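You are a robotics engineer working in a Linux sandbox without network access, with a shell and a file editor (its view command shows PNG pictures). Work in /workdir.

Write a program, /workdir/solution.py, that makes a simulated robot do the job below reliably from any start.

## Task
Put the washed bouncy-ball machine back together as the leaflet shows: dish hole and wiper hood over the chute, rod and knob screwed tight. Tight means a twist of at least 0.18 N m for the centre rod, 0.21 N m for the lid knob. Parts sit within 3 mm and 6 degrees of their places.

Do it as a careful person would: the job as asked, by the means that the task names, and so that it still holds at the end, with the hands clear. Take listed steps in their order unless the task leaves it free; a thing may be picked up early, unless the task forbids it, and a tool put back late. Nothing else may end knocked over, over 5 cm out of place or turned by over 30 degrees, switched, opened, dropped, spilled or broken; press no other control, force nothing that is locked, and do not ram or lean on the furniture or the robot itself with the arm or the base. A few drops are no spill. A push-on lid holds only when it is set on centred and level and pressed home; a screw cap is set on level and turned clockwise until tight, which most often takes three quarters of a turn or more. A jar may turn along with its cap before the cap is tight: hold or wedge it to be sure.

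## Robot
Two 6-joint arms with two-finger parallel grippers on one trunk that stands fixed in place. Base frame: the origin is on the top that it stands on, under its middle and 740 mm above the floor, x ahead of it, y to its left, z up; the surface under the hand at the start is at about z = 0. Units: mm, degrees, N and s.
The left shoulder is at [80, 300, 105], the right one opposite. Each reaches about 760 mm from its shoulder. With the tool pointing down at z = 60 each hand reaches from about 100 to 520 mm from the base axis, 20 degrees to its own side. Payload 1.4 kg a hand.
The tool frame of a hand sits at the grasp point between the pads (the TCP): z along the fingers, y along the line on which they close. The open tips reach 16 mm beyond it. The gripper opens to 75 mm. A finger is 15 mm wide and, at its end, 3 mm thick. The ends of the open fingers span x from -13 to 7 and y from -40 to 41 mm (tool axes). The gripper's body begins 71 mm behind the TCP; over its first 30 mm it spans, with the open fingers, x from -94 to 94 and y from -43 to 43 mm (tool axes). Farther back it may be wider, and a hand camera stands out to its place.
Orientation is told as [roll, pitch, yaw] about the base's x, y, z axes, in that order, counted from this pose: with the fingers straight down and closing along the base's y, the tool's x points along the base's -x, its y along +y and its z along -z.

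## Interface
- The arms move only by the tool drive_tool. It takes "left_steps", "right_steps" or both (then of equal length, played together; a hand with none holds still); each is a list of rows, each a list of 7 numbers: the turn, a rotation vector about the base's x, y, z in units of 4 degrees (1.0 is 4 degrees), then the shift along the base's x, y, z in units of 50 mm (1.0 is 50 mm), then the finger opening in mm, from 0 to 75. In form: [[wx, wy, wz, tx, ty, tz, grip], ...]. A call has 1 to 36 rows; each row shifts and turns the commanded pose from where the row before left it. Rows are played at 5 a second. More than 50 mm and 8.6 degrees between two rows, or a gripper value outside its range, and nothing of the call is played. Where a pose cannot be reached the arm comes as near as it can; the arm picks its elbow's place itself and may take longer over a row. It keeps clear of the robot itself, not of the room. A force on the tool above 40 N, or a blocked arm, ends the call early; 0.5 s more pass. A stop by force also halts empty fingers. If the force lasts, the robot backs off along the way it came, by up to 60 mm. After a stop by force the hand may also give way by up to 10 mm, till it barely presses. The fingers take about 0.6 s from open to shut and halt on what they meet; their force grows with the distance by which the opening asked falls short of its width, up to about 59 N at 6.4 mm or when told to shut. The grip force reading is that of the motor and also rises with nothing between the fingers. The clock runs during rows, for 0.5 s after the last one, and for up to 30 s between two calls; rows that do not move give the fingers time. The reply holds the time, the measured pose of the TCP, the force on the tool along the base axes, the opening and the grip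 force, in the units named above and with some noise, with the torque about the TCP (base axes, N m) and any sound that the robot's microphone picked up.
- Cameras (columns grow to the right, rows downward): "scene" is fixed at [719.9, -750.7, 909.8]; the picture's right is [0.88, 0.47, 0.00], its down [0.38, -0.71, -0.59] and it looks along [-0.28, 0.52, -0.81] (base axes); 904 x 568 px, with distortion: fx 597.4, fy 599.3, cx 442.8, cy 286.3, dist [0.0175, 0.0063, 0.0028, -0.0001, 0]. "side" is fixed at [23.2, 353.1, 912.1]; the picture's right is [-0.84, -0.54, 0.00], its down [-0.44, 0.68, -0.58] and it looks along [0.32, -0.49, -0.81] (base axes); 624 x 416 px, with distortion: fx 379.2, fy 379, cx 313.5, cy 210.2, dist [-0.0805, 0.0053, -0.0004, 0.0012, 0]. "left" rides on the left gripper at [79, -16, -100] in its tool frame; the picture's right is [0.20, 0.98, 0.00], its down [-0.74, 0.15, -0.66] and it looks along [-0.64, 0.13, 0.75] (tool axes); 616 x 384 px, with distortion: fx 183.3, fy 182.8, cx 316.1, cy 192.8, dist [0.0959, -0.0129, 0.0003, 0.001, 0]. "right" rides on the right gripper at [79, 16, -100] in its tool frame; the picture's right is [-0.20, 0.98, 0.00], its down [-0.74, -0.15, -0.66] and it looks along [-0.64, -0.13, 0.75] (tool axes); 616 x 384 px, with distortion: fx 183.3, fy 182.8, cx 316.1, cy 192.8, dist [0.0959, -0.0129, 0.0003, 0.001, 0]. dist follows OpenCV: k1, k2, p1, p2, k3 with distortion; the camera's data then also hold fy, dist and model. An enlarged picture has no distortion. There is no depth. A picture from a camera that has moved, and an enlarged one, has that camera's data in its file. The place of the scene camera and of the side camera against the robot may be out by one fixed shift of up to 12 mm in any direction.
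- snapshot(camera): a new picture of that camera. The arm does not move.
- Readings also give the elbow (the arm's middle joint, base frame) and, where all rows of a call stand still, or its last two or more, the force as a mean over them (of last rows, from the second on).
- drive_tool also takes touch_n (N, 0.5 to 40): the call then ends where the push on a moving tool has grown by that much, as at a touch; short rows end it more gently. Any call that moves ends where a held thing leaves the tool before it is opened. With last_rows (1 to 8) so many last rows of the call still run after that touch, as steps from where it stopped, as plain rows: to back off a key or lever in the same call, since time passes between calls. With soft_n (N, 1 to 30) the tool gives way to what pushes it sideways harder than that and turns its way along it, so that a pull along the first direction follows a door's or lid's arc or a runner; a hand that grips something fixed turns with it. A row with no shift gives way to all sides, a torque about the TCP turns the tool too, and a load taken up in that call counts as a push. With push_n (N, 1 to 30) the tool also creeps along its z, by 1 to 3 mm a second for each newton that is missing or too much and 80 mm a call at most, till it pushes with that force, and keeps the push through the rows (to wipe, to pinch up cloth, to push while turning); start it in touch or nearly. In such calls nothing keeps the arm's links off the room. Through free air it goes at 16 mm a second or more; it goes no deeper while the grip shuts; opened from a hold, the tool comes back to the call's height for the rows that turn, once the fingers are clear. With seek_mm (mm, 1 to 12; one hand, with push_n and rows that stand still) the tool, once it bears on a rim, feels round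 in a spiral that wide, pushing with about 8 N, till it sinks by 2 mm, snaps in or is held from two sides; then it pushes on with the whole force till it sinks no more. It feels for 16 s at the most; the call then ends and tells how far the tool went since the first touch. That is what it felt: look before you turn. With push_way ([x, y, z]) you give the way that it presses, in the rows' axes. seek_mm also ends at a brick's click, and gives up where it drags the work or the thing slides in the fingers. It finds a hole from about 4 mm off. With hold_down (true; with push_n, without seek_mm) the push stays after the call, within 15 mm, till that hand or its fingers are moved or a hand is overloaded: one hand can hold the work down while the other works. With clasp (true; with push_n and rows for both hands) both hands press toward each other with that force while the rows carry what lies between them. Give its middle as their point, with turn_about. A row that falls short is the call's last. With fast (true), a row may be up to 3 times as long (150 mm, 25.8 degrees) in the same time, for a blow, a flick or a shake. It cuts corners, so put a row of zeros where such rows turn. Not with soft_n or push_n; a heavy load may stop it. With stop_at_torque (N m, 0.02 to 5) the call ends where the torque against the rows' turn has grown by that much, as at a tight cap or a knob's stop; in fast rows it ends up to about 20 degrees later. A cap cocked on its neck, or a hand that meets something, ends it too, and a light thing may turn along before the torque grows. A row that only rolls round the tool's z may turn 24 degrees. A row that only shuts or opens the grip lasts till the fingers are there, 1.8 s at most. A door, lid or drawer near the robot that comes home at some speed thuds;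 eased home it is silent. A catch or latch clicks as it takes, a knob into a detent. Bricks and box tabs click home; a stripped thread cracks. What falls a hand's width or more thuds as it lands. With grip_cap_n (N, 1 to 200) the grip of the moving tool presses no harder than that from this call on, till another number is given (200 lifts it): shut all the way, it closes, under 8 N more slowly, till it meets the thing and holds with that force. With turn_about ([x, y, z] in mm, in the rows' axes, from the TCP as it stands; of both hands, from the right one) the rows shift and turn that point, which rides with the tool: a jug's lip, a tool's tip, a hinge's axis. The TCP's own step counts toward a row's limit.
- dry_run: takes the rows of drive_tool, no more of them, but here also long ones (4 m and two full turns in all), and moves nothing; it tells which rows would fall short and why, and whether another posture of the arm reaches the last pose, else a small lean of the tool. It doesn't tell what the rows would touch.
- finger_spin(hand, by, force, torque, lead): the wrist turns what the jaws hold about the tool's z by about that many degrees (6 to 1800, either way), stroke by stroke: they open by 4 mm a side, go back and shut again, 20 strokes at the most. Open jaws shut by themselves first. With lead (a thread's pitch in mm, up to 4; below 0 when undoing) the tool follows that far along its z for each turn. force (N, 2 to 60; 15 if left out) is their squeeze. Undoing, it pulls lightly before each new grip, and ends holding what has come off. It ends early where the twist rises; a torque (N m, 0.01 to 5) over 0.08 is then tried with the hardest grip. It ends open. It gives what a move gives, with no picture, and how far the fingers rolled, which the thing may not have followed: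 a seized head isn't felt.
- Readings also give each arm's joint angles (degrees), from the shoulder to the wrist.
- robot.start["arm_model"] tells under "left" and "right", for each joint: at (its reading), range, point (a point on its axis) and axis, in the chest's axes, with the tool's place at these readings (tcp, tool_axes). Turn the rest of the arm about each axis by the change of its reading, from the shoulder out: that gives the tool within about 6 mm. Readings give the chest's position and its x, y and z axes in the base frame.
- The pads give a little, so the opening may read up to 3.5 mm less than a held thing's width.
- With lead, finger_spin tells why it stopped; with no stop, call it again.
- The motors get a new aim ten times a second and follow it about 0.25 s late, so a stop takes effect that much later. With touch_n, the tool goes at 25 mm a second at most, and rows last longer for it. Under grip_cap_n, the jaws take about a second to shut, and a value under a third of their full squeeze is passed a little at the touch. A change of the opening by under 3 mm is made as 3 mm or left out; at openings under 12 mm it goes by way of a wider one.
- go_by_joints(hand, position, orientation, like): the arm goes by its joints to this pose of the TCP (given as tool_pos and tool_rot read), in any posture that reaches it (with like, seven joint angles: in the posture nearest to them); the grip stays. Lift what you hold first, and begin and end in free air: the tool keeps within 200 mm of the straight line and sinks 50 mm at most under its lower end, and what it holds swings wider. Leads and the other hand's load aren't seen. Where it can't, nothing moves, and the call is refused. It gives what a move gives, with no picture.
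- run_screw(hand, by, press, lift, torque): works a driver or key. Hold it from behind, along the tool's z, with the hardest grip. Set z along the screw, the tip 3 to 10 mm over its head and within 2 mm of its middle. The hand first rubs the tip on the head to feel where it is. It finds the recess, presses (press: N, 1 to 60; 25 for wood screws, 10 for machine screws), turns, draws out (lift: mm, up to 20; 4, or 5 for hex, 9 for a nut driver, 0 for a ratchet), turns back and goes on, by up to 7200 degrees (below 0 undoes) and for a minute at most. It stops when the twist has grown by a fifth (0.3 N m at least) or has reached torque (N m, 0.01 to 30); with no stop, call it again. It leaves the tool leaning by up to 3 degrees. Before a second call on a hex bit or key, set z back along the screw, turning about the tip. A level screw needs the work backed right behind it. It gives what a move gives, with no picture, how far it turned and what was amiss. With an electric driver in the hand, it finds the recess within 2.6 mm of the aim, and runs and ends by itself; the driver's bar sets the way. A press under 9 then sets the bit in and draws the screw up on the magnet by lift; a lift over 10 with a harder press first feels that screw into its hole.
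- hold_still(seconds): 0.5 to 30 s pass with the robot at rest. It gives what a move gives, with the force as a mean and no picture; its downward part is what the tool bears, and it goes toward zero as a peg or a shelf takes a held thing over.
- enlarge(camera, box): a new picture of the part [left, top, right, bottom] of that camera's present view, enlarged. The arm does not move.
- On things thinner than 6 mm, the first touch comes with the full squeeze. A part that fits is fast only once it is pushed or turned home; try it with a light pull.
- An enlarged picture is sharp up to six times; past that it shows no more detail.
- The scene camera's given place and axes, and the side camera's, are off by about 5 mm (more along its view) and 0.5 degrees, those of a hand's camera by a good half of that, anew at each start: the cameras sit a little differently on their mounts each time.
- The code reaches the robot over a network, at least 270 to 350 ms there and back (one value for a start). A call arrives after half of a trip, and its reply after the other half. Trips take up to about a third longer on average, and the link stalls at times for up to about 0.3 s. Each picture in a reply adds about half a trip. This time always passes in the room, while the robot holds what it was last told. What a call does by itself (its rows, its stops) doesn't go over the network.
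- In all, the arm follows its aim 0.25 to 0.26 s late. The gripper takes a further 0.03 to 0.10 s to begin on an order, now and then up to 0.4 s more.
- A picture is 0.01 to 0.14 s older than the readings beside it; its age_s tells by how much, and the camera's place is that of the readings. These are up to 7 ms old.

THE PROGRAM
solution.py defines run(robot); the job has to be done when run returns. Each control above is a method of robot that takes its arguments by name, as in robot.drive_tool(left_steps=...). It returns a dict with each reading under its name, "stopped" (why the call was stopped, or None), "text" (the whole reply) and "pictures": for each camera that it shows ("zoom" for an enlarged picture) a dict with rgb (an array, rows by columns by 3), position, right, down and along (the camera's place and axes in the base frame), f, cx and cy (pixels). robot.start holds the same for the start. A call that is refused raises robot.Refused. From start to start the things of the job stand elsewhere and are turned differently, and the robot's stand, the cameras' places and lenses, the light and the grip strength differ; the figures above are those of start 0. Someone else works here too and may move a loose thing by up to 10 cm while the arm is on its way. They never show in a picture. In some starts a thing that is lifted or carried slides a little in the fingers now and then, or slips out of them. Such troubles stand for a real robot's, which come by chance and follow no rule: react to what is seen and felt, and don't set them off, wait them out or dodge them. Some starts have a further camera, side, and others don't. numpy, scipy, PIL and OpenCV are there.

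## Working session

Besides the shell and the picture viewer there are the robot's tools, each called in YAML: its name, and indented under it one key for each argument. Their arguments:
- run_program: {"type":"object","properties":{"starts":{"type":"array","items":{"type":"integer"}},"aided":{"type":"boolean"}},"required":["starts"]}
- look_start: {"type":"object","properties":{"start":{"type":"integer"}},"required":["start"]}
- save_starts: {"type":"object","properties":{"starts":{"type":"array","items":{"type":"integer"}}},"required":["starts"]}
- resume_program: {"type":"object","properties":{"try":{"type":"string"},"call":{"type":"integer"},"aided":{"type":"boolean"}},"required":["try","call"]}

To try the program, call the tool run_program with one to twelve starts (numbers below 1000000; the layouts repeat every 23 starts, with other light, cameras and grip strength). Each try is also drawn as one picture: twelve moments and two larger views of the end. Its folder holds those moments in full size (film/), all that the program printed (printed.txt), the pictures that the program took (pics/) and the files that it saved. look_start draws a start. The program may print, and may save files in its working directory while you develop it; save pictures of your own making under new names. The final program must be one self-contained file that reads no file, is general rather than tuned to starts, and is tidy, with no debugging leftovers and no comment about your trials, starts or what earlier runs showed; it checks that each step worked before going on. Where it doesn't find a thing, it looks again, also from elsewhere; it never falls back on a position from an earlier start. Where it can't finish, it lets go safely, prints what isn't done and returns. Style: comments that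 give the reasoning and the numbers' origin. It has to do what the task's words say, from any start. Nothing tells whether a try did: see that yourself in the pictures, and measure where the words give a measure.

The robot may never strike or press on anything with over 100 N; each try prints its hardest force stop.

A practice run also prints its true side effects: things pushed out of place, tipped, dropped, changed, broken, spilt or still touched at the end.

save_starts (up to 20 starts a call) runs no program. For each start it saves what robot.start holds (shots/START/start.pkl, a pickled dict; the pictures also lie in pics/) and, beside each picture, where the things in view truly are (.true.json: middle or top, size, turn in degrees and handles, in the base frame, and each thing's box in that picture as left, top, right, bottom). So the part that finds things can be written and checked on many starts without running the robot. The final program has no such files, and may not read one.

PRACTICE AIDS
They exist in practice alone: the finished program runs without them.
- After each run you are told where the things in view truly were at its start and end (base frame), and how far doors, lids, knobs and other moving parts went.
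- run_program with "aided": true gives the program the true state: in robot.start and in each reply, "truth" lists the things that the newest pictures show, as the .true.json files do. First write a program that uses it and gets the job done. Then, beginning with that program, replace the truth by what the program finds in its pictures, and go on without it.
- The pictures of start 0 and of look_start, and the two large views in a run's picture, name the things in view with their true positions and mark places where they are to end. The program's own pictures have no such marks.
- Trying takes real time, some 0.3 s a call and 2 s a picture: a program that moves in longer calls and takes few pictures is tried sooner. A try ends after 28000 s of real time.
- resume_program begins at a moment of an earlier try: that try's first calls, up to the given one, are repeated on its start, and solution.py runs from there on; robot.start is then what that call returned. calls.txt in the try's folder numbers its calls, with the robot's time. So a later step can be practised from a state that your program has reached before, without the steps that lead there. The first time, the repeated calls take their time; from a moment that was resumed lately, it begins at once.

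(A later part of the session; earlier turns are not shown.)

```bash
cd /workdir; cat src/a_geo.py src/b_kin.py src/c_shape.py src/d_parts.py
```

```text
import copy
import functools

import cv2
import numpy as np
from scipy.linalg import block_diag
from scipy.spatial import ConvexHull
from scipy.spatial.transform import Rotation

UP = np.array([0.0, 0.0, 1.0])


# ---------------------------------------------------------------- poses
# A pose is a 4 x 4 matrix in mm. A twist is [turn (degrees), shift (mm)].

def pose(R=None, p=(0, 0, 0)):
    T = np.eye(4)
    if R is not None:
        T[:3, :3] = R
    T[:3, 3] = p
    return T


def turn(w):
    """Rotation matrix of a rotation vector in degrees."""
    return cv2.Rodrigues(np.radians(np.asarray(w, float)))[0]


def turn_of(R):
    return np.degrees(Rotation.from_matrix(R).as_rotvec())


def flat(x, y, z=0.0, yaw=0.0):
    return pose(turn([0, 0, yaw]), (x, y, z))


def inv(T):
    return pose(T[:3, :3].T, -T[:3, :3].T @ T[:3, 3])


def apply(T, X):
    return np.asarray(X, float) @ T[:3, :3].T + T[:3, 3]


def shifted(T, v):
    return pose(T[:3, :3], T[:3, 3] + v)


def raised(T, dz):
    return shifted(T, UP * dz)


def twisted(T, d, about=None):
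    """T after the twist d (base axes) about a point, by default its own origin."""
    c = T[:3, 3] if about is None else np.asarray(about, float)
    R = turn(d[:3])
    return pose(R @ T[:3, :3], R @ (T[:3, 3] - c) + c + d[3:])


def twist_to(A, B):
    """The twist about A's origin that takes A to B."""
    return np.r_[turn_of(B[:3, :3] @ A[:3, :3].T), B[:3, 3] - A[:3, 3]]


def yaw_of(T):
    return np.degrees(np.arctan2(T[1, 0] - T[0, 1], T[0, 0] + T[1, 1]))


def tilt_of(T):
    return np.degrees(np.arccos(np.clip(T[2, 2], -1, 1)))


def wrap(a, period=360.0):
    return (a + period / 2) % period - period / 2


def norm(v):
    return float(np.linalg.norm(v))


def unit(v):
    return v / np.maximum(np.linalg.norm(v, axis=-1, keepdims=True), 1e-9)


# ---------------------------------------------------------------- arm kinematics
# Link sizes as worked out from robot.start["arm_model"]. The six joints are counted in the
# right arm's sense; the left arm reports its 1st, 5th and 6th joint mirrored.

SIDES = ("left", "right")
BASE = {"left": np.array([60.0, 300.0, 105.0]), "right": np.array([60.0, -300.0, 105.0])}
SHOULDER_OUT, UPPER, FORE, FORE_OFF, WRIST, HAND, TCP_OFF = 20.0, 264.0, 245.0, 60.0, 74.0, 166.3, 44.0
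JOINT_RANGE = {"right": np.array([[-148, -88, 2, -88, -88, -118], [173, 118, 175, 88, 88, 118]], float),
               "left": np.array([[-173, -88, 2, -88, -88, -118], [148, 118, 175, 88, 88, 118]], float)}
SOFT = np.repeat([0.72, 5.73], 3)  # degrees per N m, from the joints' lag against the force readings
TOOL_DOWN = np.diag([-1.0, 1.0, -1.0])


def tool_of(side, reading):
    R = Rotation.from_euler("xyz", reading[side + "_tool_rot"], degrees=True).as_matrix()
    return pose(R @ TOOL_DOWN, reading[side + "_tool_pos"])


def chain(side, q):
    """Frames (7, ..., 4, 4) of the six links, each with its origin on its joint, and of the tool."""
    q = np.radians(np.asarray(q, float))
    steps = ((2, BASE[side]), (1, (SHOULDER_OUT, 0, 0)), (1, (0, 0, UPPER)),
             (1, (-FORE_OFF, 0, FORE)), (0, (0, 0, WRIST)), (2, (0, 0, 0)))
    T, frames = np.eye(4), []
    for k, (axis, place) in enumerate(steps):
        i, j = (axis + 1) % 3, (axis + 2) % 3
        step = np.tile(pose(p=place), q.shape[:-1] + (1, 1))
        step[..., i, i] = step[..., j, j] = np.cos(q[..., k])
        step[..., j, i] = np.sin(q[..., k])
        step[..., i, j] = -step[..., j, i]
        T = T @ step
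        frames.append(T)
    return np.array(frames + [T @ pose(p=(TCP_OFF, 0, HAND))])


def jacobian(side, q):
    """The tool's twist for a degree of each joint."""
    frames = chain(side, q)
    axes = frames[np.arange(6), :3, [2, 1, 1, 1, 0, 2]]
    return np.vstack([axes.T, np.radians(np.cross(axes, frames[6, :3, 3] - frames[:6, :3, 3])).T])


def give(side, q, wrench):
    """Degrees by which the soft joints yield to a torque and force (N m, N) at the TCP."""
    return SOFT * (jacobian(side, q).T @ (wrench * np.repeat([1, np.degrees(1e-3)], 3)))


def gravity(side, q):
    """Rough torque (N m) of the arm's weight on each joint; it only shapes the sag that is learnt."""
    frames = chain(side, q)
    axes = frames[np.arange(6), :3, [2, 1, 1, 1, 0, 2]]
    torque = np.zeros(6)
    for link, at, kg in ((1, (0, 0, 132), 1.4), (2, (-50, 0, 130), 1.0), (3, (-30, 0, 50), 0.45),
                         (4, (0, 0, 10), 0.4), (5, (9, 0, 76), 0.7)):
        moment = np.cross(apply(frames[link], at) - frames[:6, :3, 3], -9.81e-3 * kg * UP)
        torque[:link + 1] += (axes * moment).sum(1)[:link + 1]
    return torque


def solve_joints(side, T, offset=0.0):
    """Joint readings for tool poses (..., 4, 4), elbow up, and the least room to a joint's end."""
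    x, z = T[..., :3, 0], T[..., :3, 2]
    w = T[..., :3, 3] - TCP_OFF * x - HAND * z - BASE[side]
    q1 = np.arctan2(w[..., 1], w[..., 0])
    c, s = np.cos(q1), np.sin(q1)
    ahead, across = (lambda v: c * v[..., 0] + s * v[..., 1]), (lambda v: c * v[..., 1] - s * v[..., 0])
    pitch = np.arctan2(ahead(z), z[..., 2]) % (2 * np.pi)
    q5 = -np.arcsin(np.clip(across(z), -1, 1))
    q6 = np.arctan2(across(x), across(T[..., :3, 1]))
    r = ahead(w) - SHOULDER_OUT - WRIST * np.sin(pitch)
    h = w[..., 2] - WRIST * np.cos(pitch)
    fore = np.hypot(FORE, FORE_OFF)
    cos_bend = (r * r + h * h - UPPER ** 2 - fore ** 2) / (2 * UPPER * fore)
    bend = np.arccos(np.clip(cos_bend, -1, 1))
    q2 = np.arctan2(r, h) - np.arctan2(fore * np.sin(bend), UPPER + fore * np.cos(bend))
    q3 = bend + np.arctan2(FORE_OFF, FORE)
    q = np.degrees(np.stack([q1, q2, q3, pitch - q2 - q3, q5, q6], -1)) - offset
    low, high = JOINT_RANGE[side]
    room = np.minimum(q - low, high - q).min(-1)
    # A nearly straight elbow counts as a joint's end as well.
    room = np.minimum(room, np.degrees(bend) - 18)
    return q, np.where(np.abs(cos_bend) < 1, room, -90.0)


class Linkage:
    """An arm as it truly stands: its base displaced, and each joint off its reading by an offset."""

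    def __init__(self, side, base=np.eye(4), offset=0.0):
        self.side, self.base, self.offset = side, base, offset

    def frames(self, q):
        return self.base @ chain(self.side, q + self.offset)

    def joints(self, T):
        return solve_joints(self.side, inv(self.base) @ T, self.offset)


# ---------------------------------------------------------------- solids and shapes
# A shape is a union of convex hulls and lathed solids. It gives three things: its edges (to
# fit it to pictures), its triangles (to tell what hides what) and distances (to keep clear).

STEP = 1.5  # mm between the samples on an edge


class Hull:
    def __init__(self, corners):
        h = ConvexHull(np.array(corners, float))
        self.tris = h.points[h.simplices]
        self.planes = np.unique(h.equations.round(6), axis=0)
        self.cones, pts, tan = [], [], []
        for i, others in enumerate(h.neighbors):
            for k, j in enumerate(others):
                if i < j and h.equations[i, :3] @ h.equations[j, :3] < 0.999:
                    a, b = np.delete(self.tris[i], k, 0)
                    n = max(1, int(norm(b - a) / STEP))
                    pts.append(a + np.outer((np.arange(n) + 0.5) / n, b - a))
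                    tan.append(np.tile(unit(b - a), (n, 1)))
        self.pts, self.tan = np.vstack(pts), np.vstack(tan)

    def distance(self, X):
        return (X @ self.planes[:, :3].T + self.planes[:, 3]).max(-1)


def ring(r, z, at=(0, 0)):
    """Samples and tangents of a level circle."""
    a = np.linspace(0, 2 * np.pi, max(12, int(2 * np.pi * r / STEP)), endpoint=False)
    c, s = np.cos(a), np.sin(a)
    return np.c_[at[0] + r * c, at[1] + r * s, z + 0 * a], np.c_[-s, c, 0 * a]


class Lathe:
    """A closed outline of (radius, z) corners, turned about the z axis."""

    def __init__(self, outline):
        self.a = np.array(outline, float)
        self.b = np.roll(self.a, -1, 0)
        n = 32 if self.a[:, 0].max() > 25 else 14
        angles = np.linspace(0, 2 * np.pi, n + 1)
        rim = lambda r, z: np.c_[r * np.cos(angles), r * np.sin(angles), z + 0 * angles]
        tris, rings, self.cones = [], [], []
        for before, a, b in zip(np.roll(self.a, 1, 0), self.a, self.b):
            A, B = rim(*a), rim(*b)
            if a[0] > 0:
                tris.append(np.stack([A[:-1], A[1:], B[1:]], 1))
                if unit(a - before) @ unit(b - a) < 0.94:
                    rings.append(ring(*a))
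            if b[0] > 0:
                tris.append(np.stack([A[:-1], B[1:], B[:-1]], 1))
            if a[1] != b[1] and min(a[0], b[0]) > 0:
                self.cones.append((*a, *b))
        self.tris = np.vstack(tris)
        self.pts, self.tan = (np.vstack(part) for part in zip(*rings))

    def distance(self, X):
        p = np.stack([np.hypot(X[..., 0], X[..., 1]), X[..., 2]], -1)[..., None, :] - self.a
        e = self.b - self.a
        t = np.clip((p * e).sum(-1) / (e * e).sum(-1), 0, 1)
        d = np.linalg.norm(p - t[..., None] * e, axis=-1)[..., self.a[:, 0] + self.b[:, 0] > 0].min(-1)
        spans = (p[..., 1] > 0) != (p[..., 1] > e[:, 1])
        outward = p[..., 0] < e[:, 0] * p[..., 1] / np.where(e[:, 1] == 0, 1, e[:, 1])
        return np.where((spans & outward).sum(-1) % 2 == 1, -d, d)


def box(x0, x1, y0, y1, z0, z1):
    return Hull([(x, y, z) for x in (x0, x1) for y in (y0, y1) for z in (z0, z1)])


def prism(axis, outline, a, b):
    """A convex outline (in the two other axes, in their order) drawn out along an axis."""
    return Hull([np.insert(np.array(p, float), "xyz".index(axis), e) for p in outline for e in (a, b)])


class Shape:
    def __init__(self, solids, marks=(), clear=False):
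        """marks: further (samples, tangents) that lie on the surface, such as the rims of holes."""
        self.solids, self.clear = solids, clear
        self.tris = np.vstack([s.tris for s in solids])
        self.cones = [c for s in solids for c in s.cones]
        pts, tan = np.vstack([s.pts for s in solids]), np.vstack([s.tan for s in solids])
        # Where solids meet flush, the material fills half or all of a small circle round the edge.
        u = unit(np.cross(tan, [0.31, 0.57, 0.76]))
        v = np.cross(tan, u)
        angles = np.linspace(0.05, 0.05 + 2 * np.pi, 24, endpoint=False)
        filled = sum(self.distance(pts + 0.05 * (np.cos(a) * u + np.sin(a) * v)) < 0 for a in angles)
        real = (filled != 12) & (filled < 24)
        self.pts = np.vstack([pts[real]] + [m[0] for m in marks])
        self.tan = np.vstack([tan[real]] + [m[1] for m in marks])
        corners = self.tris.reshape(-1, 3)
        self.low, self.high = corners.min(0), corners.max(0)
        self.middle = (self.low + self.high) / 2
        self.radius = np.linalg.norm(corners - self.middle, axis=1).max()
        self.corners = corners[ConvexHull(corners).vertices]

    def distance(self, X):
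        return np.min([s.distance(X) for s in self.solids], 0)

    def edges(self, eye):
        """Edge samples and tangents, with the outlines that round faces show to this eye."""
        pts, tan = [self.pts], [self.tan]
        far, bearing = np.hypot(eye[0], eye[1]), np.arctan2(eye[1], eye[0])
        for r0, z0, r1, z1 in self.cones:
            reach = (r0 + (r1 - r0) * (eye[2] - z0) / (z1 - z0)) / max(far, 1e-6)
            n = int(np.hypot(r1 - r0, z1 - z0) / STEP)
            if abs(reach) < 1 and n > 0:
                for a in (bearing - np.arccos(reach), bearing + np.arccos(reach)):
                    A, B = (np.array([r * np.cos(a), r * np.sin(a), z]) for r, z in ((r0, z0), (r1, z1)))
                    pts.append(A + np.outer((np.arange(n) + 0.5) / n, B - A))
                    tan.append(np.tile(unit(B - A), (n, 1)))
        return np.vstack(pts), np.vstack(tan)


def hidden(X, eye, tris, slack=1.2):
    """Which points lie more than slack mm behind one of the triangles, seen from eye."""
    out = np.zeros(len(X), bool)
    if len(X) == 0 or len(tris) == 0:
        return out
    V = tris - eye
    det = np.linalg.det(V)
    V, det = V[np.abs(det) > 1], det[np.abs(det) > 1]
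    # A ray meets a triangle where it is a mix of the rays to the corners with no negative share.
    rows = [(np.cross(V[:, (k + 1) % 3], V[:, (k + 2) % 3]) / det[:, None]).T.astype(np.float32) for k in range(3)]
    D = X - eye
    D = (D - slack * unit(D)).astype(np.float32)
    for i in range(0, len(X), 256):
        a, b, c = (D[i:i + 256] @ m for m in rows)
        out[i:i + 256] = ((np.minimum(np.minimum(a, b), c) > 0) & (a + b + c > 1)).any(1)
    return out


def behind_balls(X, eye, balls):
    """Which points lie behind one of the balls (x, y, z, radius), seen from eye."""
    C, far = balls[:, :3] - eye, np.linalg.norm(X - eye, axis=1)
    along = unit(X - eye) @ C.T
    return (((C * C).sum(1) - along ** 2 < balls[:, 3] ** 2) & (along > 0) & (along < far[:, None])).any(1)


# ---------------------------------------------------------------- the machine's parts
# Sizes in mm, measured by fitting these outlines to enlarged pictures. Every part has its
# origin on the post's axis or in its own middle, level with its underside, and its front at -y.

def both(make):
    return [make(1), make(-1)]


def make_foot():
    # The plate's edges are rounded, so they show 0.6 mm inside its 140 x 156 x 12.
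    solids = [box(-69.4, 69.4, -85.4, 69.4, 0.6, 11.4)]
    for sx in (1, -1):  # four tapered pegs, which go inside the body's corners
        solids += both(lambda sy: Hull([(sx * x, sy * y, z) for z, ends in (
            (12, (40.1, 52.1)), (18, (40.1, 52.1)), (24, (42.6, 49.6))) for x in ends for y in ends]))
    fence = lambda at, out, top: [(at, 12), (at + 3 * out, 12), (at + 3 * out, top), (at + 2.1 * out, top)]
    solids += both(lambda s: prism("y", fence(28.6 * s, s, 19), 11.4, 46.6))  # the cup's frame
    solids += both(lambda s: prism("x", fence(29 + 14.6 * s, s, 19), -31.6, 31.6))
    solids += both(lambda s: prism("y", fence(19.6 * s, s, 19), -48, -16))  # the chute's rails and stops
    solids += both(lambda s: prism("x", fence(-44.6 + 32.5 * s, s, 19), -16, 16))
    return Shape(solids + make_post().solids)


def make_post():
    square = ((4.5, 141.5), (4.5, 149.4), (3.4, 153))
    return Shape([Lathe([(0, 12), (7, 12), (7, 139.8), (6.3, 141.5), (0, 141.5)]),
                  Hull([(x * w, y * w, z) for x in (1, -1) for y in (1, -1) for w, z in square]),
                  Lathe([(0, 153), (3, 153), (3, 163), (1.8, 164), (0, 164)])])


def make_cup():
    return Shape(both(lambda s: box(27.95 * s, 25.15 * s, -13.9, 13.9, 0, 35.8))
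                 + both(lambda s: box(-27.95, 27.95, 13.9 * s, 11.1 * s, 0, 35.8))
                 + [box(-27.95, 27.95, -13.9, 13.9, 0, 3)])


def make_chute():
    cheek = [(-32, 0), (32, 0), (32, 33), (-12.1, 33), (-32, 17.2)]
    return Shape(both(lambda s: prism("x", cheek, 19 * s, 16 * s))
                 + [prism("x", [(-32, 0), (32, 0), (32, 22), (-32, 3.2)], -16, 16), box(-16, 16, -32, -29.5, 0, 16.8)])


def make_body():
    a, b = 56, 52.6
    slot = lambda s: [(a * s, 43.8), (26 * s, 43.8), (26 * s, 95), (28 * s, 100), (a * s, 100)]
    door = lambda s: [(a * s, 43.8), (20.2 * s, 43.8), (20.2 * s, 4), (22.2 * s, 0), (a * s, 0)]
    return Shape(both(lambda s: box(a * s, b * s, -a, a, 0, 100))
                 + [box(-a, a, b, a, 0, 100), box(-30, 30, -a, -b, 36, 43.8)]
                 + both(lambda s: prism("y", slot(s), -a, -b)) + both(lambda s: prism("y", door(s), -a, -b)))


def make_mechanism():
    back = [(5.3, 0), (7.5, 0), (7.5, 53.9), (3.4, 53.9), (3.4, 5)]
    return Shape([box(-31, 31, -4.6, -1.1, 0, 53.9), box(-25.4, 25.4, -1.1, 3.4, 0.5, 53.9), prism("x", back, -31, 31),
                  box(-19.2, 19.2, -18.7, -13.8, 23, 30.6), box(-13.7, 13.7, -4.66, -4.6, 45.8, 49.6)]
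                 + both(lambda s: box(16.1 * s, 24.9 * s, 7.5, 20, 0, 43.5)))


def make_dish():
    wall = [(52.4, 10.8), (61.5, 10.8), (61.5, 38), (59.2, 38), (58.5, 33), (58.5, 23.5), (52.4, 23.5)]
    return Shape([box(-62, 62, -62, 62, 7.3, 10.8), box(-51, 51, -51, 51, 0, 7.3), Lathe(wall)],
                 [ring(7.5, 10.8), ring(14.4, 10.8, (0, -33))])


def make_wheel():
    return Shape([Lathe([(7.4, 0), (51.3, 0), (51.3, 12.1), (14, 12.1), (14, 23.8), (7.4, 23.8)])],
                 [ring(14.3, 12.1, at) for at in ((33, 0), (0, 33), (-33, 0))])


def make_wiper():
    hood = [(x * s, y) for s in (1, -1) for x, y in ((13, -13), (22, -20), (22, -44.2), (11.8, -49.2))]
    return Shape(both(lambda s: box(13 * s, 4.8 * s, -13, 13, 11, 23)) + both(lambda s: box(-13, 13, 13 * s, 4.8 * s, 11, 23))
                 + [prism("z", hood, 11, 13.8), box(-7.9, 7.9, 13, 40, 11, 13.8), box(-1.9, 1.9, 20, 39, 0, 11)]
                 + both(lambda s: box(18 * s, 22 * s, -43, -21, 0, 11)))


@functools.lru_cache(None)
def make_fingers(width):
    """Both fingers in the tool's frame. Sections: z, front x, back x, inner y, outer y."""
    cuts = ((16, 6.9, -3, -0.37, 2.97), (7, 7.1, -12, 0, 4.5), (-11.4, 7.35, -28.3, 0.71, 7.58),
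            (-36, 7.47, -49.9, 2.4, 17.7), (-71, 7.5, -90, 3, 30))
    corners = lambda cuts, s: [(x, s * (y + width / 2), z) for z, *ends in cuts for x in ends[:2] for y in ends[2:]]
    shape = Shape([Hull(corners(part, s)) for part in (cuts[:3], cuts[2:]) for s in (1, -1)])
    exact = shape.pts[:, 2] > -34  # farther back the outline is only good enough to tell what it hides
    shape.pts, shape.tan = shape.pts[exact], shape.tan[exact]
    return shape


SHAPES = {
    "foot": make_foot(), "cup": make_cup(), "chute": make_chute(), "body": make_body(),
    "mechanism": make_mechanism(), "dish": make_dish(), "wheel": make_wheel(), "wiper": make_wiper(),
    "rod": Shape([Lathe([(0, 0), (13, 0), (13, 16), (4, 19.3), (4, 113), (2.9, 115), (0, 115)])]),
    "globe": Shape([Lathe([(54.1, 0), (56.7, 0), (56.7, 100), (54.1, 100)])], clear=True),
    "lid": Shape([Lathe([(4.5, 0), (61.5, 0), (61.5, 9.5), (18, 19), (18, 30.7), (16.5, 32), (4.5, 32)])]),
    "knob": Shape([Lathe([(0, 0), (9, 0), (9, 5), (15.7, 5), (15.7, 17.3), (14.1, 20), (0, 20)])]),
    # Things to keep clear of. The leaflet is an A3 card that leans back on its base.
    "leaflet": Shape([prism("x", [(-96.5, 2), (-95, 1), (44.5, 264), (43, 265)], -210, 210), box(-210, 210, -95, 96.5, 0, 1.5)]),
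    "jar": Shape([Lathe([(0, 0), (44, 0), (44, 106), (47, 106), (47, 122), (0, 122)])]),
}
WALL = Shape([box(-1500, 1500, 115, 400, 0, 900)])  # in the leaflet's frame: it stands at the back of the table
```

```bash
cd /workdir; cat src/e_view.py src/f_fit.py
```

```text
# ---------------------------------------------------------------- pictures

class View:
    """An enlarged (so undistorted) picture; told is the camera's pose as the robot reports it."""

    def __init__(self, camera, picture):
        self.camera, self.rgb = camera, picture["rgb"]
        self.f, self.centre = picture["f"], np.array([picture["cx"], picture["cy"]], float)
        axes = np.c_[picture["right"], picture["down"], picture["along"]]
        self.told = pose(Rotation.from_matrix(axes).as_matrix(), picture["position"])
        self.T = self.told
        self.size = np.array(self.rgb.shape[1::-1])
        self.arms, self.fields = np.zeros((0, 4)), {}
        # Edges are measured against the brightness round them; the 25 keeps grain in the dark from counting.
        self.smooth = cv2.GaussianBlur(self.rgb.astype(np.float32) + 25, (0, 0), 0.9)

    def project(self, X):
        x = (np.asarray(X, float) - self.T[:3, 3]) @ self.T[:3, :3]
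        depth = np.maximum(x[..., 2], 1.0)
        return x[..., :2] / depth[..., None] * self.f + self.centre, depth

    def ray(self, uv):
        uv = (np.asarray(uv, float) - self.centre) / self.f
        return np.concatenate([uv, np.ones_like(uv[..., :1])], -1) @ self.T[:3, :3].T

    def on_level(self, uv, z):
        d = self.ray(uv)
        return self.T[:3, 3] + d * ((z - self.T[2, 3]) / np.minimum(d[..., 2:], -1e-3))

    def rates(self, X, normal, about):
        """How many pixels points move along their normals with a twist about a point."""
        uv, depth = self.project(X)
        g = np.c_[normal * self.f, -(normal * (uv - self.centre)).sum(1)] / depth[:, None] @ self.T[:3, :3].T
        return np.c_[np.radians(np.cross(X - about, g)), g]

    def shows(self, uv, border=3):
        return ((uv > border) & (uv < self.size - 1 - border)).all(-1)

    def outline(self, shape, T, others=(), most=600):
        """Visible edge samples of a shape: their points in its frame and their normals in the picture."""
        back = inv(T)
        eye = apply(back, self.T[:3, 3])
        pts, tan = shape.edges(eye)
        if len(pts) > 2 * most:
            pick = np.linspace(0, len(pts) - 1, 2 * most).astype(int)
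            pts, tan = pts[pick], tan[pick]
        uv, depth = self.project(apply(T, pts))
        along = self.project(apply(T, pts + tan))[0] - uv
        # Edges seen nearly end on have no clear direction.
        keep = self.shows(uv) & (depth > 20) & (np.linalg.norm(along, axis=1) * depth > 0.3 * self.f)
        if not shape.clear:
            keep[keep] = ~hidden(pts[keep], eye, shape.tris)
        keep[keep] = ~behind_balls(apply(T, pts[keep]), self.T[:3, 3], self.arms)
        for tris in others:
            keep[keep] = ~hidden(apply(T, pts[keep]), self.T[:3, 3], tris)
        return pts[keep], unit(along[keep])[:, ::-1] * [1, -1]

    def edges_across(self, uv, normal, reach, count=4):
        """The strongest edges on a line across each sample: their offsets (px) and strengths (0 to 1)."""
        s = np.arange(-reach - 2, reach + 3, dtype=np.float32)
        line = (uv[:, None] + s[:, None] * normal[:, None]).astype(np.float32)
        side = (normal[:, None, ::-1] * [1, -1]).astype(np.float32)
        level = sum(cv2.remap(self.smooth, line + k * side, None, cv2.INTER_LINEAR, borderMode=cv2.BORDER_REPLICATE)
                    for k in (-4, -2, 0, 2, 4)) / 5
        d = (level[:, 2:] - level[:, :-2]) / 2
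        # Grain and soft shadows are mostly grey, so a change of hue counts double.
        grey = d.mean(-1, keepdims=True)
        g = np.sqrt(grey[..., 0] ** 2 + 4 * ((d - grey) ** 2).mean(-1))
        a, b, c = g[:, :-2], g[:, 1:-1], g[:, 2:]
        peak = np.where((b > a) & (b >= c), b, 0) / level[:, 2:-2].mean(-1)
        offset = s[2:-2] + 0.5 * (a - c) / np.minimum(a - 2 * b + c, -1e-6)
        best = np.argsort(-peak, axis=1)[:, :count]
        peak = np.take_along_axis(peak, best, 1) ** 3
        return np.where(peak > 0, np.take_along_axis(offset, best, 1), 0), peak / (peak + FAINT ** 3)

    def directions(self, shrink):
        """Edge directions as unit vectors of the doubled angle, in a picture shrunk that many times."""
        if shrink not in self.fields:
            small = np.log(cv2.resize(self.smooth, None, fx=1 / shrink, fy=1 / shrink, interpolation=cv2.INTER_AREA))
            small = 2 * small - small.mean(-1, keepdims=True)
            gx, gy = (cv2.Scharr(small, cv2.CV_32F, i, 1 - i, scale=1 / 32) for i in (1, 0))
            J = np.dstack([(gx * gx - gy * gy).mean(-1), 2 * (gx * gy).mean(-1)])
            power = (gx * gx + gy * gy).mean(-1)
            # Measured against the neighbourhood, a strong edge is no wider than a faint one.
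            self.fields[shrink] = J / (0.5 * power + cv2.GaussianBlur(power, (0, 0), 1.5) + (1.3 * FAINT) ** 2)[..., None]
        return self.fields[shrink]

    def agreement(self, X, normal, blur):
        """How well sets of points (..., n, 3) lie on edges with these normals, give or take blur pixels."""
        shrink = int(np.clip(blur / 2, 1, 4))
        blur = max(blur / shrink, 0.7)
        field = cv2.GaussianBlur(self.directions(shrink), (0, 0), blur) * np.hypot(1, blur)
        uv = ((self.project(X)[0] + 0.5) / shrink - 0.5).astype(np.float32)
        doubled = np.stack([normal[..., 0] ** 2 - normal[..., 1] ** 2, 2 * normal[..., 0] * normal[..., 1]], -1)
        return np.maximum((cv2.remap(field, uv, None, cv2.INTER_LINEAR) * doubled).sum(-1), -0.1).mean(-1)


FAINT = 0.012  # change of log brightness per pixel at which an edge counts half


# ---------------------------------------------------------------- where everything is

def spread(tilt, yaw, xy, z):
    """Covariance of a twist, from standard deviations in degrees and mm."""
    return np.diag(np.square([tilt, tilt, yaw, xy, xy, z]))


def lever(d):
    """Maps a twist about a point to the same motion about that point plus d."""
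    A = np.eye(6)
    A[3:, :3] = np.radians(np.cross(np.eye(3), d)).T
    return A


def axes_of(T):
    return np.kron(np.eye(2), T[:3, :3])


class Sight:
    """One thing in one picture: the model's edge samples and the picture's edges near them."""

    def __init__(self, view, thing):
        self.view, self.thing, self.other = view, thing, view.camera
        self.pts, self.match = np.zeros((0, 3)), 0.0

    def search(self, belief, reach):
        self.pts, self.normal = belief.outline(self.view, self.thing)
        if len(self.pts) < 12:
            self.pts = self.pts[:0]
            return
        self.uv, depth = self.view.project(apply(belief.pose(self.thing), self.pts))
        self.px = self.view.f / np.median(depth)
        self.offsets, self.strength = self.view.edges_across(self.uv, self.normal, int(reach * self.px) + 3)

    def rows(self, belief, width):
        """Weighted misses and their change with a twist of the thing. width: tolerance in mm."""
        if len(self.pts) == 0:
            return np.zeros((0, 6)), np.zeros(0)
        view, T = self.view, belief.pose(self.thing)
        view.T = belief.pose(view.camera)
        X = apply(T, self.pts)
        miss = self.offsets - ((view.project(X)[0] - self.uv) * self.normal).sum(1)[:, None]
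        near = self.strength * np.exp(-0.5 * (miss / max(width * self.px, 0.9)) ** 2)
        total = near.sum(1)
        miss = (near * miss).sum(1) / (total + 1e-9)
        self.match = float(near.max(1).mean())
        J = view.rates(X, self.normal, T[:3, 3])
        # Errors of the model and of the edges run along whole edges, so many samples count as few.
        sigma = np.hypot(max(0.15, 0.4 * width) * self.px, 0.35) * np.sqrt(max(1.0, len(X) / 40))
        scale = np.sqrt(total / (total + 0.15)) / sigma
        return J * scale[:, None], miss * scale


class Tie:
    """A thing lies at T in the frame of another (or of the base), give or take cov (base axes)."""

    def __init__(self, thing, other, T, cov=None, weight=None):
        self.thing, self.other, self.T = thing, other, T
        self.weight = np.linalg.inv(np.linalg.cholesky(cov)) if weight is None else weight

    def rows(self, belief, width):
        return self.weight, self.weight @ twist_to(belief.pose(self.thing), belief.pose(self.other) @ self.T)


PLAY = 0.13  # degrees by which a joint's play shifts it, depending on how it last moved


class Belief:
    """Poses of arms, cameras and things with one joint covariance: an iterated Kalman filter.

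    Each pose hangs on a parent (a hand, the foot, or None for the base). An arm is known by its
    base's pose and its joints' offsets, sag and play, so each picture from a hand teaches it too.
    """

    def __init__(self):
        self.value, self.parent, self.at, self.shapes, self.q = {}, {}, {}, {}, {}
        self.P = np.zeros((0, 0))
        for side in SIDES:
            # Spreads as found by comparing hand pictures of known things with the joint readings.
            self.add(side + " base", pose(p=BASE[side]), spread(1.2, 0.1, 8, 4))
            self.add(side + " offset", np.zeros(6), np.eye(6) * 1.6 ** 2)
            self.add(side + " sag", np.zeros(6), np.diag(np.square([0, 0.12, 0.12, 0.5, 0.8, 1.5])))
            self.add(side + " play", np.zeros(6), np.eye(6) * PLAY ** 2)
            self.parent[side] = side + " base"

    def copy(self):
        twin = copy.copy(self)
        twin.__dict__.update({key: item.copy() for key, item in vars(self).items()})
        return twin

    def add(self, name, value, cov, parent=None):
        """Sets a pose afresh, independent of all else; cov is in the parent's axes."""
        if name not in self.at:
            self.at[name] = slice(len(self.P), len(self.P) + 6)
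            self.P = np.pad(self.P, (0, 6))
        i = self.at[name]
        self.P[i], self.P[:, i] = 0, 0
        self.P[i, i] = cov
        self.value[name], self.parent[name] = value, parent

    def blur(self, name, cov):
        """The thing may have moved by cov (base axes)."""
        R = axes_of(self.pose(self.parent[name]))
        self.P[self.at[name], self.at[name]] += R.T @ cov @ R

    def attach(self, name, parent):
        A = np.eye(len(self.P))
        A[self.at[name]] = axes_of(self.pose(parent)).T @ self.jac(name, parent)
        self.P = A @ self.P @ A.T
        self.value[name], self.parent[name] = self.pose(name, parent), parent

    def read(self, side, q):
        """Takes new joint readings. A joint that has moved forgets where it was in its play."""
        keep, i = np.exp(-np.abs(q - self.q.get(side, q)) / 1.0), self.at[side + " play"]
        self.P[i] *= keep[:, None]
        self.P[:, i] *= keep
        self.P[i, i] += np.diag(1 - keep ** 2) * PLAY ** 2
        self.value[side + " play"] = self.value[side + " play"] * keep
        self.q[side] = q
        self.value[side + " weight"] = gravity(side, q)
        self.refresh()

    def refresh(self):
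        for side, q in self.q.items():
            self.value[side] = pose(p=-BASE[side]) @ chain(side, q + self.linkage(side).offset)[6]

    def linkage(self, side):
        offset, sag, play, weight = (self.value[side + key] for key in (" offset", " sag", " play", " weight"))
        return Linkage(side, self.value[side + " base"] @ pose(p=-BASE[side]), offset + sag * weight + play)

    def pose(self, name, seen_from=None):
        if seen_from is not None:
            return inv(self.pose(seen_from)) @ self.pose(name)
        return np.eye(4) if name is None else self.pose(self.parent[name]) @ self.value[name]

    def jac(self, name, other=None):
        """How a pose twists (base axes) with the unknowns, by itself or against another."""
        J, origin = np.zeros((6, len(self.P))), self.pose(name)[:3, 3]
        for link, sign in ((name, 1), (other, -1)):
            while link is not None:
                part = sign * lever(origin - self.pose(link)[:3, 3]) @ axes_of(self.pose(self.parent[link]))
                if link in SIDES:
                    part = part @ jacobian(link, self.q[link] + self.linkage(link).offset)
                    for key, scale in ((" offset", 1), (" play", 1), (" sag", self.value[link + " weight"])):
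                        J[:, self.at[link + key]] += part * scale
                else:
                    J[:, self.at[link]] += part
                link = self.parent[link]
        return J

    def cov(self, name, other=None):
        J = self.jac(name, other)
        return J @ self.P @ J.T

    def step(self, prior, facts, width=0.0):
        """One Gauss-Newton step toward the best mix of the prior belief and the facts."""
        rows = [fact.rows(self, width) for fact in facts]
        J = np.vstack([self.jac(fact.thing, fact.other) for fact in facts])
        H = block_diag(*[A.T @ A for A, _ in rows])
        x = np.concatenate([twist_to(prior.value[n], self.value[n]) if self.value[n].ndim == 2
                            else self.value[n] - prior.value[n] for n in self.at])
        PJ = prior.P @ J.T
        gain = PJ @ np.linalg.inv(np.eye(len(J)) + H @ J @ PJ)
        x = gain @ (np.concatenate([A.T @ miss for A, miss in rows]) + H @ J @ x)
        for n, i in self.at.items():
            self.value[n] = twisted(prior.value[n], x[i]) if self.value[n].ndim == 2 else prior.value[n] + x[i]
        P = prior.P - gain @ H @ PJ.T
        self.P = (P + P.T) / 2
        self.refresh()

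    def learn(self, *facts):
        self.step(self.copy(), facts)

    def outline(self, view, name, most=500):
        view.T = self.pose(view.camera)
        toward = lambda n: apply(self.pose(n), self.shapes[n].middle) - view.T[:3, 3]
        size = lambda n: np.arcsin(min(1.0, self.shapes[n].radius / norm(toward(n))))
        others = [apply(self.pose(n), shape.tris) for n, shape in self.shapes.items() if n != name and not shape.clear
                  and unit(toward(n)) @ unit(toward(name)) > np.cos(size(n) + size(name))]
        return view.outline(self.shapes[name], self.pose(name), others, most)

    def catch(self, view, group):
        """Searches a picture for things that move as one, as far as they may be off: many poses are
        drawn by chance, and the best are varied while the picture's edges are made sharper."""
        lines = [(self.pose(n), *self.outline(view, n, 150)) for n in group]
        X, normal = np.vstack([apply(T, pts) for T, pts, _ in lines]), np.vstack([n for *_, n in lines])
        if len(X) < 20:
            return None
        X, normal = X[::len(X) // 200 + 1], normal[::len(X) // 200 + 1]
        T = self.pose(group[0])
        px = view.f / np.median(view.project(X)[1])
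        J = view.rates(X, normal, T[:3, 3]) / (px * np.sqrt(len(X)))
        # The doubt is split into independent ways to move, each with the mm by which it shifts the edges.
        root = np.linalg.cholesky(self.cov(group[0], view.camera) + 1e-6 * np.eye(6))
        _, shift, ways = np.linalg.svd(J @ root, full_matrices=False)
        if shift[0] < 0.6:
            return None
        ways = ways @ root.T
        rng = np.random.default_rng(0)
        x = 1.5 * rng.normal(size=(int(np.clip(4 * np.prod(1 + 2.5 * shift), 600, 20000)), 6)) * (shift > 0.3)
        for blur in (2.0, 1.4, 1.0, 0.7, 0.5):
            moves = x @ ways
            points = X + moves[:, None, 3:] + np.cross(np.radians(moves[:, None, :3]), X - T[:3, 3])
            score = view.agreement(points, normal, blur * px)
            x = x[np.argsort(0.006 * score.max() * (x * x).sum(1) - score)[:30]]
            best = x[0]
            x = np.vstack([x, np.repeat(x, 25, 0) + rng.normal(size=(750, 6)) * np.minimum(0.5, 0.4 * blur / shift)])
        return Tie(group[0], view.camera, inv(view.T) @ twisted(T, best @ ways), weight=J / 0.5)

    def fitted(self, views, names):
        """The belief after pulling these things onto the pictures' edges, and the sights that did it."""
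        trial, hints, groups = self.copy(), [], {}
        for name in names:
            groups.setdefault("foot" if self.parent[name] == "foot" else name, []).append(name)
        for view in views:
            for group in groups.values():
                hint = trial.catch(view, group)
                if hint is not None:
                    hints.append(hint)
                    trial.step(self, hints)
        sights = [Sight(view, name) for view in views for name in names]
        for widths in ((1.6, 1.3, 1.0, 0.8), (0.6, 0.45, 0.3, 0.3, 0.25, 0.25)):
            for sight in sights:
                sight.search(trial, 2.5 * widths[0])
            for width in widths:
                trial.step(self, sights, width)
        return trial, sights
```

```bash
cd /workdir; cat src/g_room.py src/h_plan.py
```

```text
# ---------------------------------------------------------------- keeping clear
# The robot is taken as balls (x, y, z, radius), sized from enlarged pictures of it.

def ball_row(a, b, radius, count):
    return np.c_[np.linspace(a, b, count), np.full(count, float(radius))]


def finger_balls():
    """One finger, its gripping face at y = 0. Rows: z, x of the slanted back edge, thickness."""
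    rows = ((14, -6, 3.5), (10.5, -9.5, 4), (7, -13, 4.5), (3, -17, 5), (-2, -22, 6), (-7, -27, 7), (-13, -33, 9),
            (-20, -41, 11), (-29, -51, 15), (-40, -64, 20), (-54, -94, 23))
    return np.vstack([ball_row((7.5 - t / 2, t / 2, z), (back + t / 2, t / 2, z), 0.55 * t,
                               int((7.5 - back - t) / (0.85 * t)) + 2) for z, back, t in rows])


FINGER = finger_balls()
LINK_BALLS = {
    1: ball_row((0, 0, 0), (0, 0, 264), 43, 9),
    2: np.vstack([ball_row((-10, 0, 10), (-50, 0, 50), 50, 2), ball_row((-60, 0, 90), (-60, 0, 245), 38, 5)]),
    3: np.array([[-35.0, 0, 30, 38], [-65, 0, 74, 44]]),
    4: ball_row((0, 0, -5), (0, 0, 20), 35, 2),
}
CAMERA_Y = {"left": -17.0, "right": 17.0}


def hand_balls(side, width):
    palm = [ball_row((-80, y, -74), (-13, y, -74), 14, 5) for y in (-30, -10, 10, 30)]
    y = CAMERA_Y[side]
    bulk = np.vstack(palm + [ball_row((-44, 0, -98), (-44, 0, -130), 31, 3), [[-82, 0, -95, 19]],
                             ball_row((-8, 0.3 * y, -120), (70, y, -113), 6.5, 10), [[86, y, -109, 16]]])
    # Only the fingers are known to the millimetre.
    return np.vstack([(FINGER + [0, width / 2, 0, 0]) * [1, s, 1, 1] for s in (1, -1)] + [bulk + [0, 0, 0, 2]])


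def cover(shape, gap=14.0):
    """Small balls all over a shape's surface."""
    if not hasattr(shape, "balls"):
        grid = np.stack(np.meshgrid(*[np.linspace(a, b, int((b - a) / 4) + 2)
                                      for a, b in zip(shape.low, shape.high)]), -1).reshape(-1, 3)
        pts = np.vstack([shape.pts, grid[np.abs(shape.distance(grid)) < 2]])
        pts = pts[np.unique(np.floor(pts / gap), axis=0, return_index=True)[1]]
        shape.balls = np.c_[pts, np.full(len(pts), 3.0)]
    return shape.balls


def carried(T, balls):
    """Balls moved by poses (..., 4, 4)."""
    centres = balls[:, :3] @ np.swapaxes(T[..., :3, :3], -1, -2) + T[..., None, :3, 3]
    return np.concatenate([centres, np.broadcast_to(balls[:, 3:], centres.shape[:-1] + (1,))], -1)


def gap_to(shape, T, balls, enough=40.0):
    """Least distance from each set of balls (..., n, 4) to a shape; exact only below enough."""
    X = (balls[..., :3] - T[:3, 3]) @ T[:3, :3]
    d = (np.abs(X - shape.middle) - (shape.high - shape.low) / 2).max(-1) - balls[..., 3]
    near = d < enough
    if near.any():
        d[near] = shape.distance(X[near]) - balls[..., 3][near]
    return d.min(-1)


def gap_between(a, b):
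    d = np.linalg.norm(a[..., :, None, :3] - b[..., None, :, :3], axis=-1) - a[..., :, None, 3] - b[..., None, :, 3]
    return d.min((-1, -2))


def wide_hand(side):
    """The hand as the robot's own check against itself takes it, mapped out with dry runs."""
    return np.array([[80, CAMERA_Y[side], -120, 20], [-53, 0, -97, 78]]
                    + [b for s in (1, -1) for b in ([-3, 41 * s, -11, 16], [-10, 32 * s, -68, 36])], float)


def arm_balls(side, frames):
    return np.concatenate([carried(frames[k], b) for k, b in {**LINK_BALLS, 6: wide_hand(side)}.items()], -2)


@functools.lru_cache(None)
def pillar(radius, top):
    return Shape([Lathe([(0, 0), (radius, 0), (radius, top), (0, top)])])


# The camera mast stands on the base's origin and leans back; each arm stands on a short pillar.
FIXTURES = {"mast": (Shape(pillar(48, 110).solids + [box(-400, 25, -28, 28, 0, 900)]), np.eye(4), 5),
            **{side + " base": (pillar(48, 140), flat(*BASE[side][:2]), 5) for side in SIDES}}
TRUNK = np.vstack([ball_row((-21, 0, 0), (-21, 0, 600), 15, 20)] + [ball_row(b * [1, 1, 0], b + 4 * UP, 57, 4) for b in BASE.values()])


class Space:
    """Where one arm may be, given the things in the room, its grip and what it carries."""

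    def __init__(self, linkage, things, width, other=None, load=None):
        """things: {name: (shape, pose, extra distance)}; other: the other arm's balls; load: (shape, pose in hand)."""
        self.side, self.frames, self.things = linkage.side, linkage.frames, {**FIXTURES, **things}
        self.hand, self.other, self.load = hand_balls(self.side, width), other, load
        if load is not None:
            self.hand = np.vstack([self.hand, carried(load[1], cover(load[0]))])

    def gap(self, q, enough=40.0):
        """Least distance to anything, for joint angles (..., 6)."""
        q = np.atleast_2d(q)
        frames = self.frames(q)
        hand = carried(frames[6], self.hand)
        links = {k: carried(frames[k], b) for k, b in LINK_BALLS.items()}
        wrist = np.concatenate([hand, links[3], links[4]], -2)
        whole = np.concatenate([wrist, links[1], links[2]], -2)
        d = (wrist[..., 2] - wrist[..., 3]).min(-1)
        low, high = (whole[..., :3] - whole[..., 3:]).min(-2), (whole[..., :3] + whole[..., 3:]).max(-2)
        for name, (shape, T, pad) in self.things.items():
            corners = apply(T, shape.corners)
            near = ((low < corners.max(0) + enough + pad) & (high > corners.min(0) - enough - pad)).all(-1)
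            if near.any():
                balls = wrist if name == self.side + " base" or name.endswith(" zone") else whole
                d[near] = np.minimum(d[near], gap_to(shape, T, balls[near], enough + pad) - pad)
        wide = carried(frames[6], wide_hand(self.side))
        d = np.minimum(d, np.minimum(gap_between(wide, links[1]), gap_between(wide, TRUNK)) - 3)
        if self.other is not None:
            outer = np.concatenate([hand[:, 2 * len(FINGER)::2], arm_balls(self.side, frames)], -2)
            d = np.minimum(d, gap_between(outer, self.other) - 5)
        return d

    def free_line(self, a, b, margin):
        """Is the straight way in joint angles free? margin(q) is the distance to be kept at q."""
        sweep = np.abs(b - a) @ [9, 9, 7, 4.5, 3.5, 2.5]  # mm that a degree of each joint moves the hand, at most
        q = np.linspace(a, b, int(sweep / 14) + 2)
        for part in (q[2::5], q):
            if len(part) and (self.gap(part) < margin(part)).any():
                return False
            if self.load is not None and ((self.frames(part)[6] @ self.load[1])[:, 2, 2] < self.upright).any():
                return False
        return True

    def route(self, a, b, rng, keep=25.0):
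        """Joint angles of the corners of a free way from a to b, or None."""
        ends = np.array([a, b])
        end_gap, end_at = self.gap(ends), self.frames(ends)[6][:, :3, 3]
        if self.load is not None:
            self.upright = min(0.8, (self.frames(ends)[6] @ self.load[1])[:, 2, 2].min() - 0.05)

        def margin(q):
            # Near either end the way may be as tight as that end is.
            far = np.linalg.norm(self.frames(q)[6][:, None, :3, 3] - end_at, axis=-1)
            return np.minimum(keep, (np.minimum(0.8 * end_gap, end_gap - 1) + 0.12 * far).min(-1))

        if self.free_line(a, b, margin):
            return [a, b]
        # Two trees of free lines, grown from the ends toward samples round the straight way, till they meet.
        length = lambda d: np.abs(d) @ [1, 1, 0.8, 0.5, 0.4, 0.25]
        low, high = JOINT_RANGE[self.side]
        trees = [[[a]], [[b]]]
        for wide in np.repeat([12, 25, 45], 2):
            via = a + rng.uniform(-0.1, 1.1, (150, 1)) * (b - a) + rng.normal(size=(150, 6)) * wide * [0.7, 1, 1, 1, 0.8, 0.8]
            via = np.clip(via, low + [4, 50, 35, 4, 4, 4], high - 4)
            via = via[self.gap(via) > keep + 5]
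            for v in sorted(via, key=lambda v: length(v - a) + length(v - b))[:25]:
                ways = []
                for tree in trees:
                    tries = sorted(tree[1:], key=lambda way: length(way[-1] - v))[:1]
                    way = next((way for way in tree[:1] + tries if self.free_line(way[-1], v, margin)), None)
                    if way is not None:
                        tree.append(way + [v])
                        ways.append(way)
                if len(ways) == 2:
                    return ways[0] + [v] + ways[1][::-1]
        return None


# ---------------------------------------------------------------- grasps

LIFT = 40  # mm that a hand goes straight up or down next to a part


class Grasp:
    """The tool's pose in a part's frame, closing on a level line and leaning about that line."""

    def __init__(self, x, y, low, bearing, width, cost, lean, top):
        R = turn(UP * (bearing - 90)) @ turn([0, -lean, 0]) @ TOOL_DOWN
        tip = min(R[2] @ (7, 0, 16), R[2] @ (-3, 0, 16))
        self.T = pose(R, (x - 9 * R[0, 2], y - 9 * R[1, 2], low - tip))
        self.low, self.width, self.lean, self.cost = low, width, lean, cost + abs(lean - 5) / 30
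        self.wide, self.loose = min(75.0, width + 18), max(13.0, width + 7)
        # The empty hand comes and goes from above, but from the side where the part stands far above it.
        self.away = UP * LIFT if top - low < 30 else UP * 20 - 45 * unit(R[:, 2] * [1, 1, 0])

    def off(self, share):
        return shifted(self.T, self.away * share)


class Part:
    """seat: its place in the foot's frame. fold: in how many ways round it fits. weight: in N.

    over: the height above the seat at which it clears the machine. gates: the heights at which it
    enters a narrow place on the way down. sites: where the fingers may close, as (x, y, height of
    the fingertips, bearing of the closing line, width, cost). tight: the twist (N m) a screw needs.
    """

    def __init__(self, name, seat, fold, weight, over, gates, sites, tight=None):
        self.name, self.shape, self.seat, self.fold, self.weight = name, SHAPES[name], flat(*seat), fold, weight
        self.over, self.gates, self.sites, self.tight = over, gates, sites, tight
        self.turns = np.array([flat(0, 0, 0, 360 * k / fold) for k in range(fold)])

    def grasps(self):
        """Those that the open hand can reach without touching the part."""
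        flips = (0,) if self.fold % 2 == 0 and all(s[:2] == (0, 0) for s in self.sites) else (0, 180)
        grasps = [Grasp(x, y, low, bearing + flip, width, cost, lean, self.shape.high[2])
                  for x, y, low, bearing, width, cost in self.sites
                  for flip in flips for lean in (-30, -20, -10, 0, 10, 20, 28, 36, 44, 52, 60, 68)]
        way = lambda g: np.array([g.off(share) for share in (0, 0.2, 0.5, 1)])
        return [g for g in grasps if min(gap_to(self.shape, np.eye(4), carried(way(g), hand_balls(side, g.loose + 2))).min()
                                         for side in SIDES) > 0.5]


def round_sites(radius, low, width, count, cost=0.0):
    angles = np.arange(count) * (360 if radius else 180) / count
    return [(radius * np.cos(np.radians(a)), radius * np.sin(np.radians(a)), low, a, width, cost) for a in angles]


ROUND = 24  # a round part is tried every 15 degrees
STROKE = 75  # degrees by which a screw is turned with one grip
PARTS = {part.name: part for part in (
    Part("foot", (0, 0, 0), 1, 8.0, 0, (), round_sites(0, 105, 14, 12)),
    Part("cup", (0, 29, 12), 2, 0.2, 30, (7,),
         [(0, 0, 17, 0, 56, 0), (0, 0, 24, 0, 56, 0.3), (0, 6, 24, 0, 56, 0.6), (0, 12.5, 25, 90, 2.8, 1),
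          (0, 0, 22, 90, 27.8, 0), (17, 0, 22, 90, 27.8, 0.6), (-17, 0, 22, 90, 27.8, 0.6)]),
    Part("chute", (0, -44.6, 12), 1, 0.6, 30, (7,),
         [(0, 5, 12, 0, 38, 0), (0, 0, 21, 0, 38, 0.3), (0, -10, 17, 0, 38, 0.6), (0, -30.75, 8, 90, 2.5, 2),
          (0, 0, 6, 90, 64, 1)]),
    Part("body", (0, 0, 12), 1, 3.0, 168, (33, 12),
         both(lambda s: (54.3 * s, 0, 76, 0, 3.4, 0)) + [(0, 54.3, 76, 90, 3.4, 0)]
         + both(lambda s: (54.3 * s, 25, 82, 0, 3.4, 1.5)) + both(lambda s: (54.3 * s, -25, 82, 0, 3.4, 1.5))),
    Part("mechanism", (0, -55.5, 56), 1, 1.7, 80, (56,), [(0, 1.45, 45.5, 90, 12.1, 0.5), (0, 1.45, 39, 90, 12.1, 0)]),
    Part("dish", (0, 0, 105), 1, 1.4, 85, (59, 7), round_sites(57, 13, 9.1, 16)),
    Part("wheel", (0, 0, 116), 1, 0.8, 72, (48, 13), round_sites(0, 14, 28, 12)),
    Part("wiper", (0, 0, 130), 1, 0.2, 50, (23, 12),
         [(0, 0, 11, 0, 26, 0), (0, 0, 15, 0, 26, 0.5), (0, 0, 15.5, 90, 26, 1.5)]),
    Part("rod", (0, 0, 153), ROUND, 0.9, 40, (11,), [(0, 0, 5, 0, 26, 0), (0, 0, 25, 0, 8, 0.5), (0, 0, 45, 0, 8, 1), (0, 0, 70, 0, 8, 1.5)], tight=0.18),
    Part("globe", (0, 0, 128.4), ROUND, 1.1, 155, (15,), [(55.4, 0, 82, 0, 2.6, 0)]),
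    Part("lid", (0, 0, 223), ROUND, 1.0, 65, (45, 6), [(0, 0, 20.5, 0, 36, 0)]),
    Part("knob", (0, 0, 255), ROUND, 0.5, 40, (13,), [(0, 0, 7, 0, 31.4, 0)], tight=0.21),
)}


class Stand:
    """A part standing at T: what each grasp costs there, with the hand going straight up by lift
    and turning clockwise by sweep. space(side, opening) gives the room to move in."""

    def __init__(self, part, T, linkages, space, lift=LIFT, sweep=0, opening="wide"):
        self.part, self.T, self.space, self.opening, self.checked = part, T, space, opening, {}
        way = [flat(0, 0, h) for h in np.linspace(0, lift, 4)] + [flat(0, 0, 0, -a) for a in range(sweep, 0, -25)]
        tools = T @ part.turns[:, None] @ np.array([[step @ g.T for step in way] + [g.off(1)] for g in part.grasps])[:, None]
        self.q, self.bound = {}, {}
        for side in SIDES:
            self.q[side], room = linkages[side].joints(tools)
            room = room.min(-1)
            self.bound[side] = np.where(room > 4, np.maximum(0, 14 - room) / 4, np.inf)

    def least(self, side):
        return self.bound[side].min(1)

    def best(self, side, g):
        """(cost, way round) of a grasp, once the room it needs has been checked."""
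        if (side, g) not in self.checked:
            best, space = (np.inf, 0), self.space(side, getattr(self.part.grasps[g], self.opening))
            for k in np.argsort(self.bound[side][g]):
                if self.bound[side][g, k] >= best[0] - 0.2:
                    break
                gap = space.gap(self.q[side][g, k], 12).min()
                if gap > 2:
                    best = min(best, (self.bound[side][g, k] + max(0, 8 - gap) / 4, k))
            self.checked[side, g] = best
        return self.checked[side, g]

    def costs(self):
        return {side: np.array([self.best(side, g)[0] for g in range(len(self.part.grasps))]) for side in SIDES}

    def choose(self, before, limit=np.inf):
        """The cheapest (cost, side, grasp) here, given what each grasp has cost before."""
        best = None
        for bound, side, g in sorted((c, side, g) for side in SIDES for g, c in enumerate(before[side] + self.least(side))):
            if bound >= limit:
                break
            cost = before[side][g] + self.best(side, g)[0]
            if cost < limit:
                limit, best = cost, (cost, side, g)
        return best

    def place(self, side, g):
        """The turn of the part under which that grasp is best."""
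        return self.part.turns[self.best(side, g)[1]]


class Leg:
    """One carry: the arm, the grasp, how the part is turned for it at either end, and the spot
    on the table where it goes (None for its seat)."""

    def __init__(self, part, side, g, take, put, spot):
        self.part, self.side, self.g, self.take, self.put, self.spot = part, side, g, take, put, spot
        self.name, self.grasp = part.name, part.grasps[g]
```

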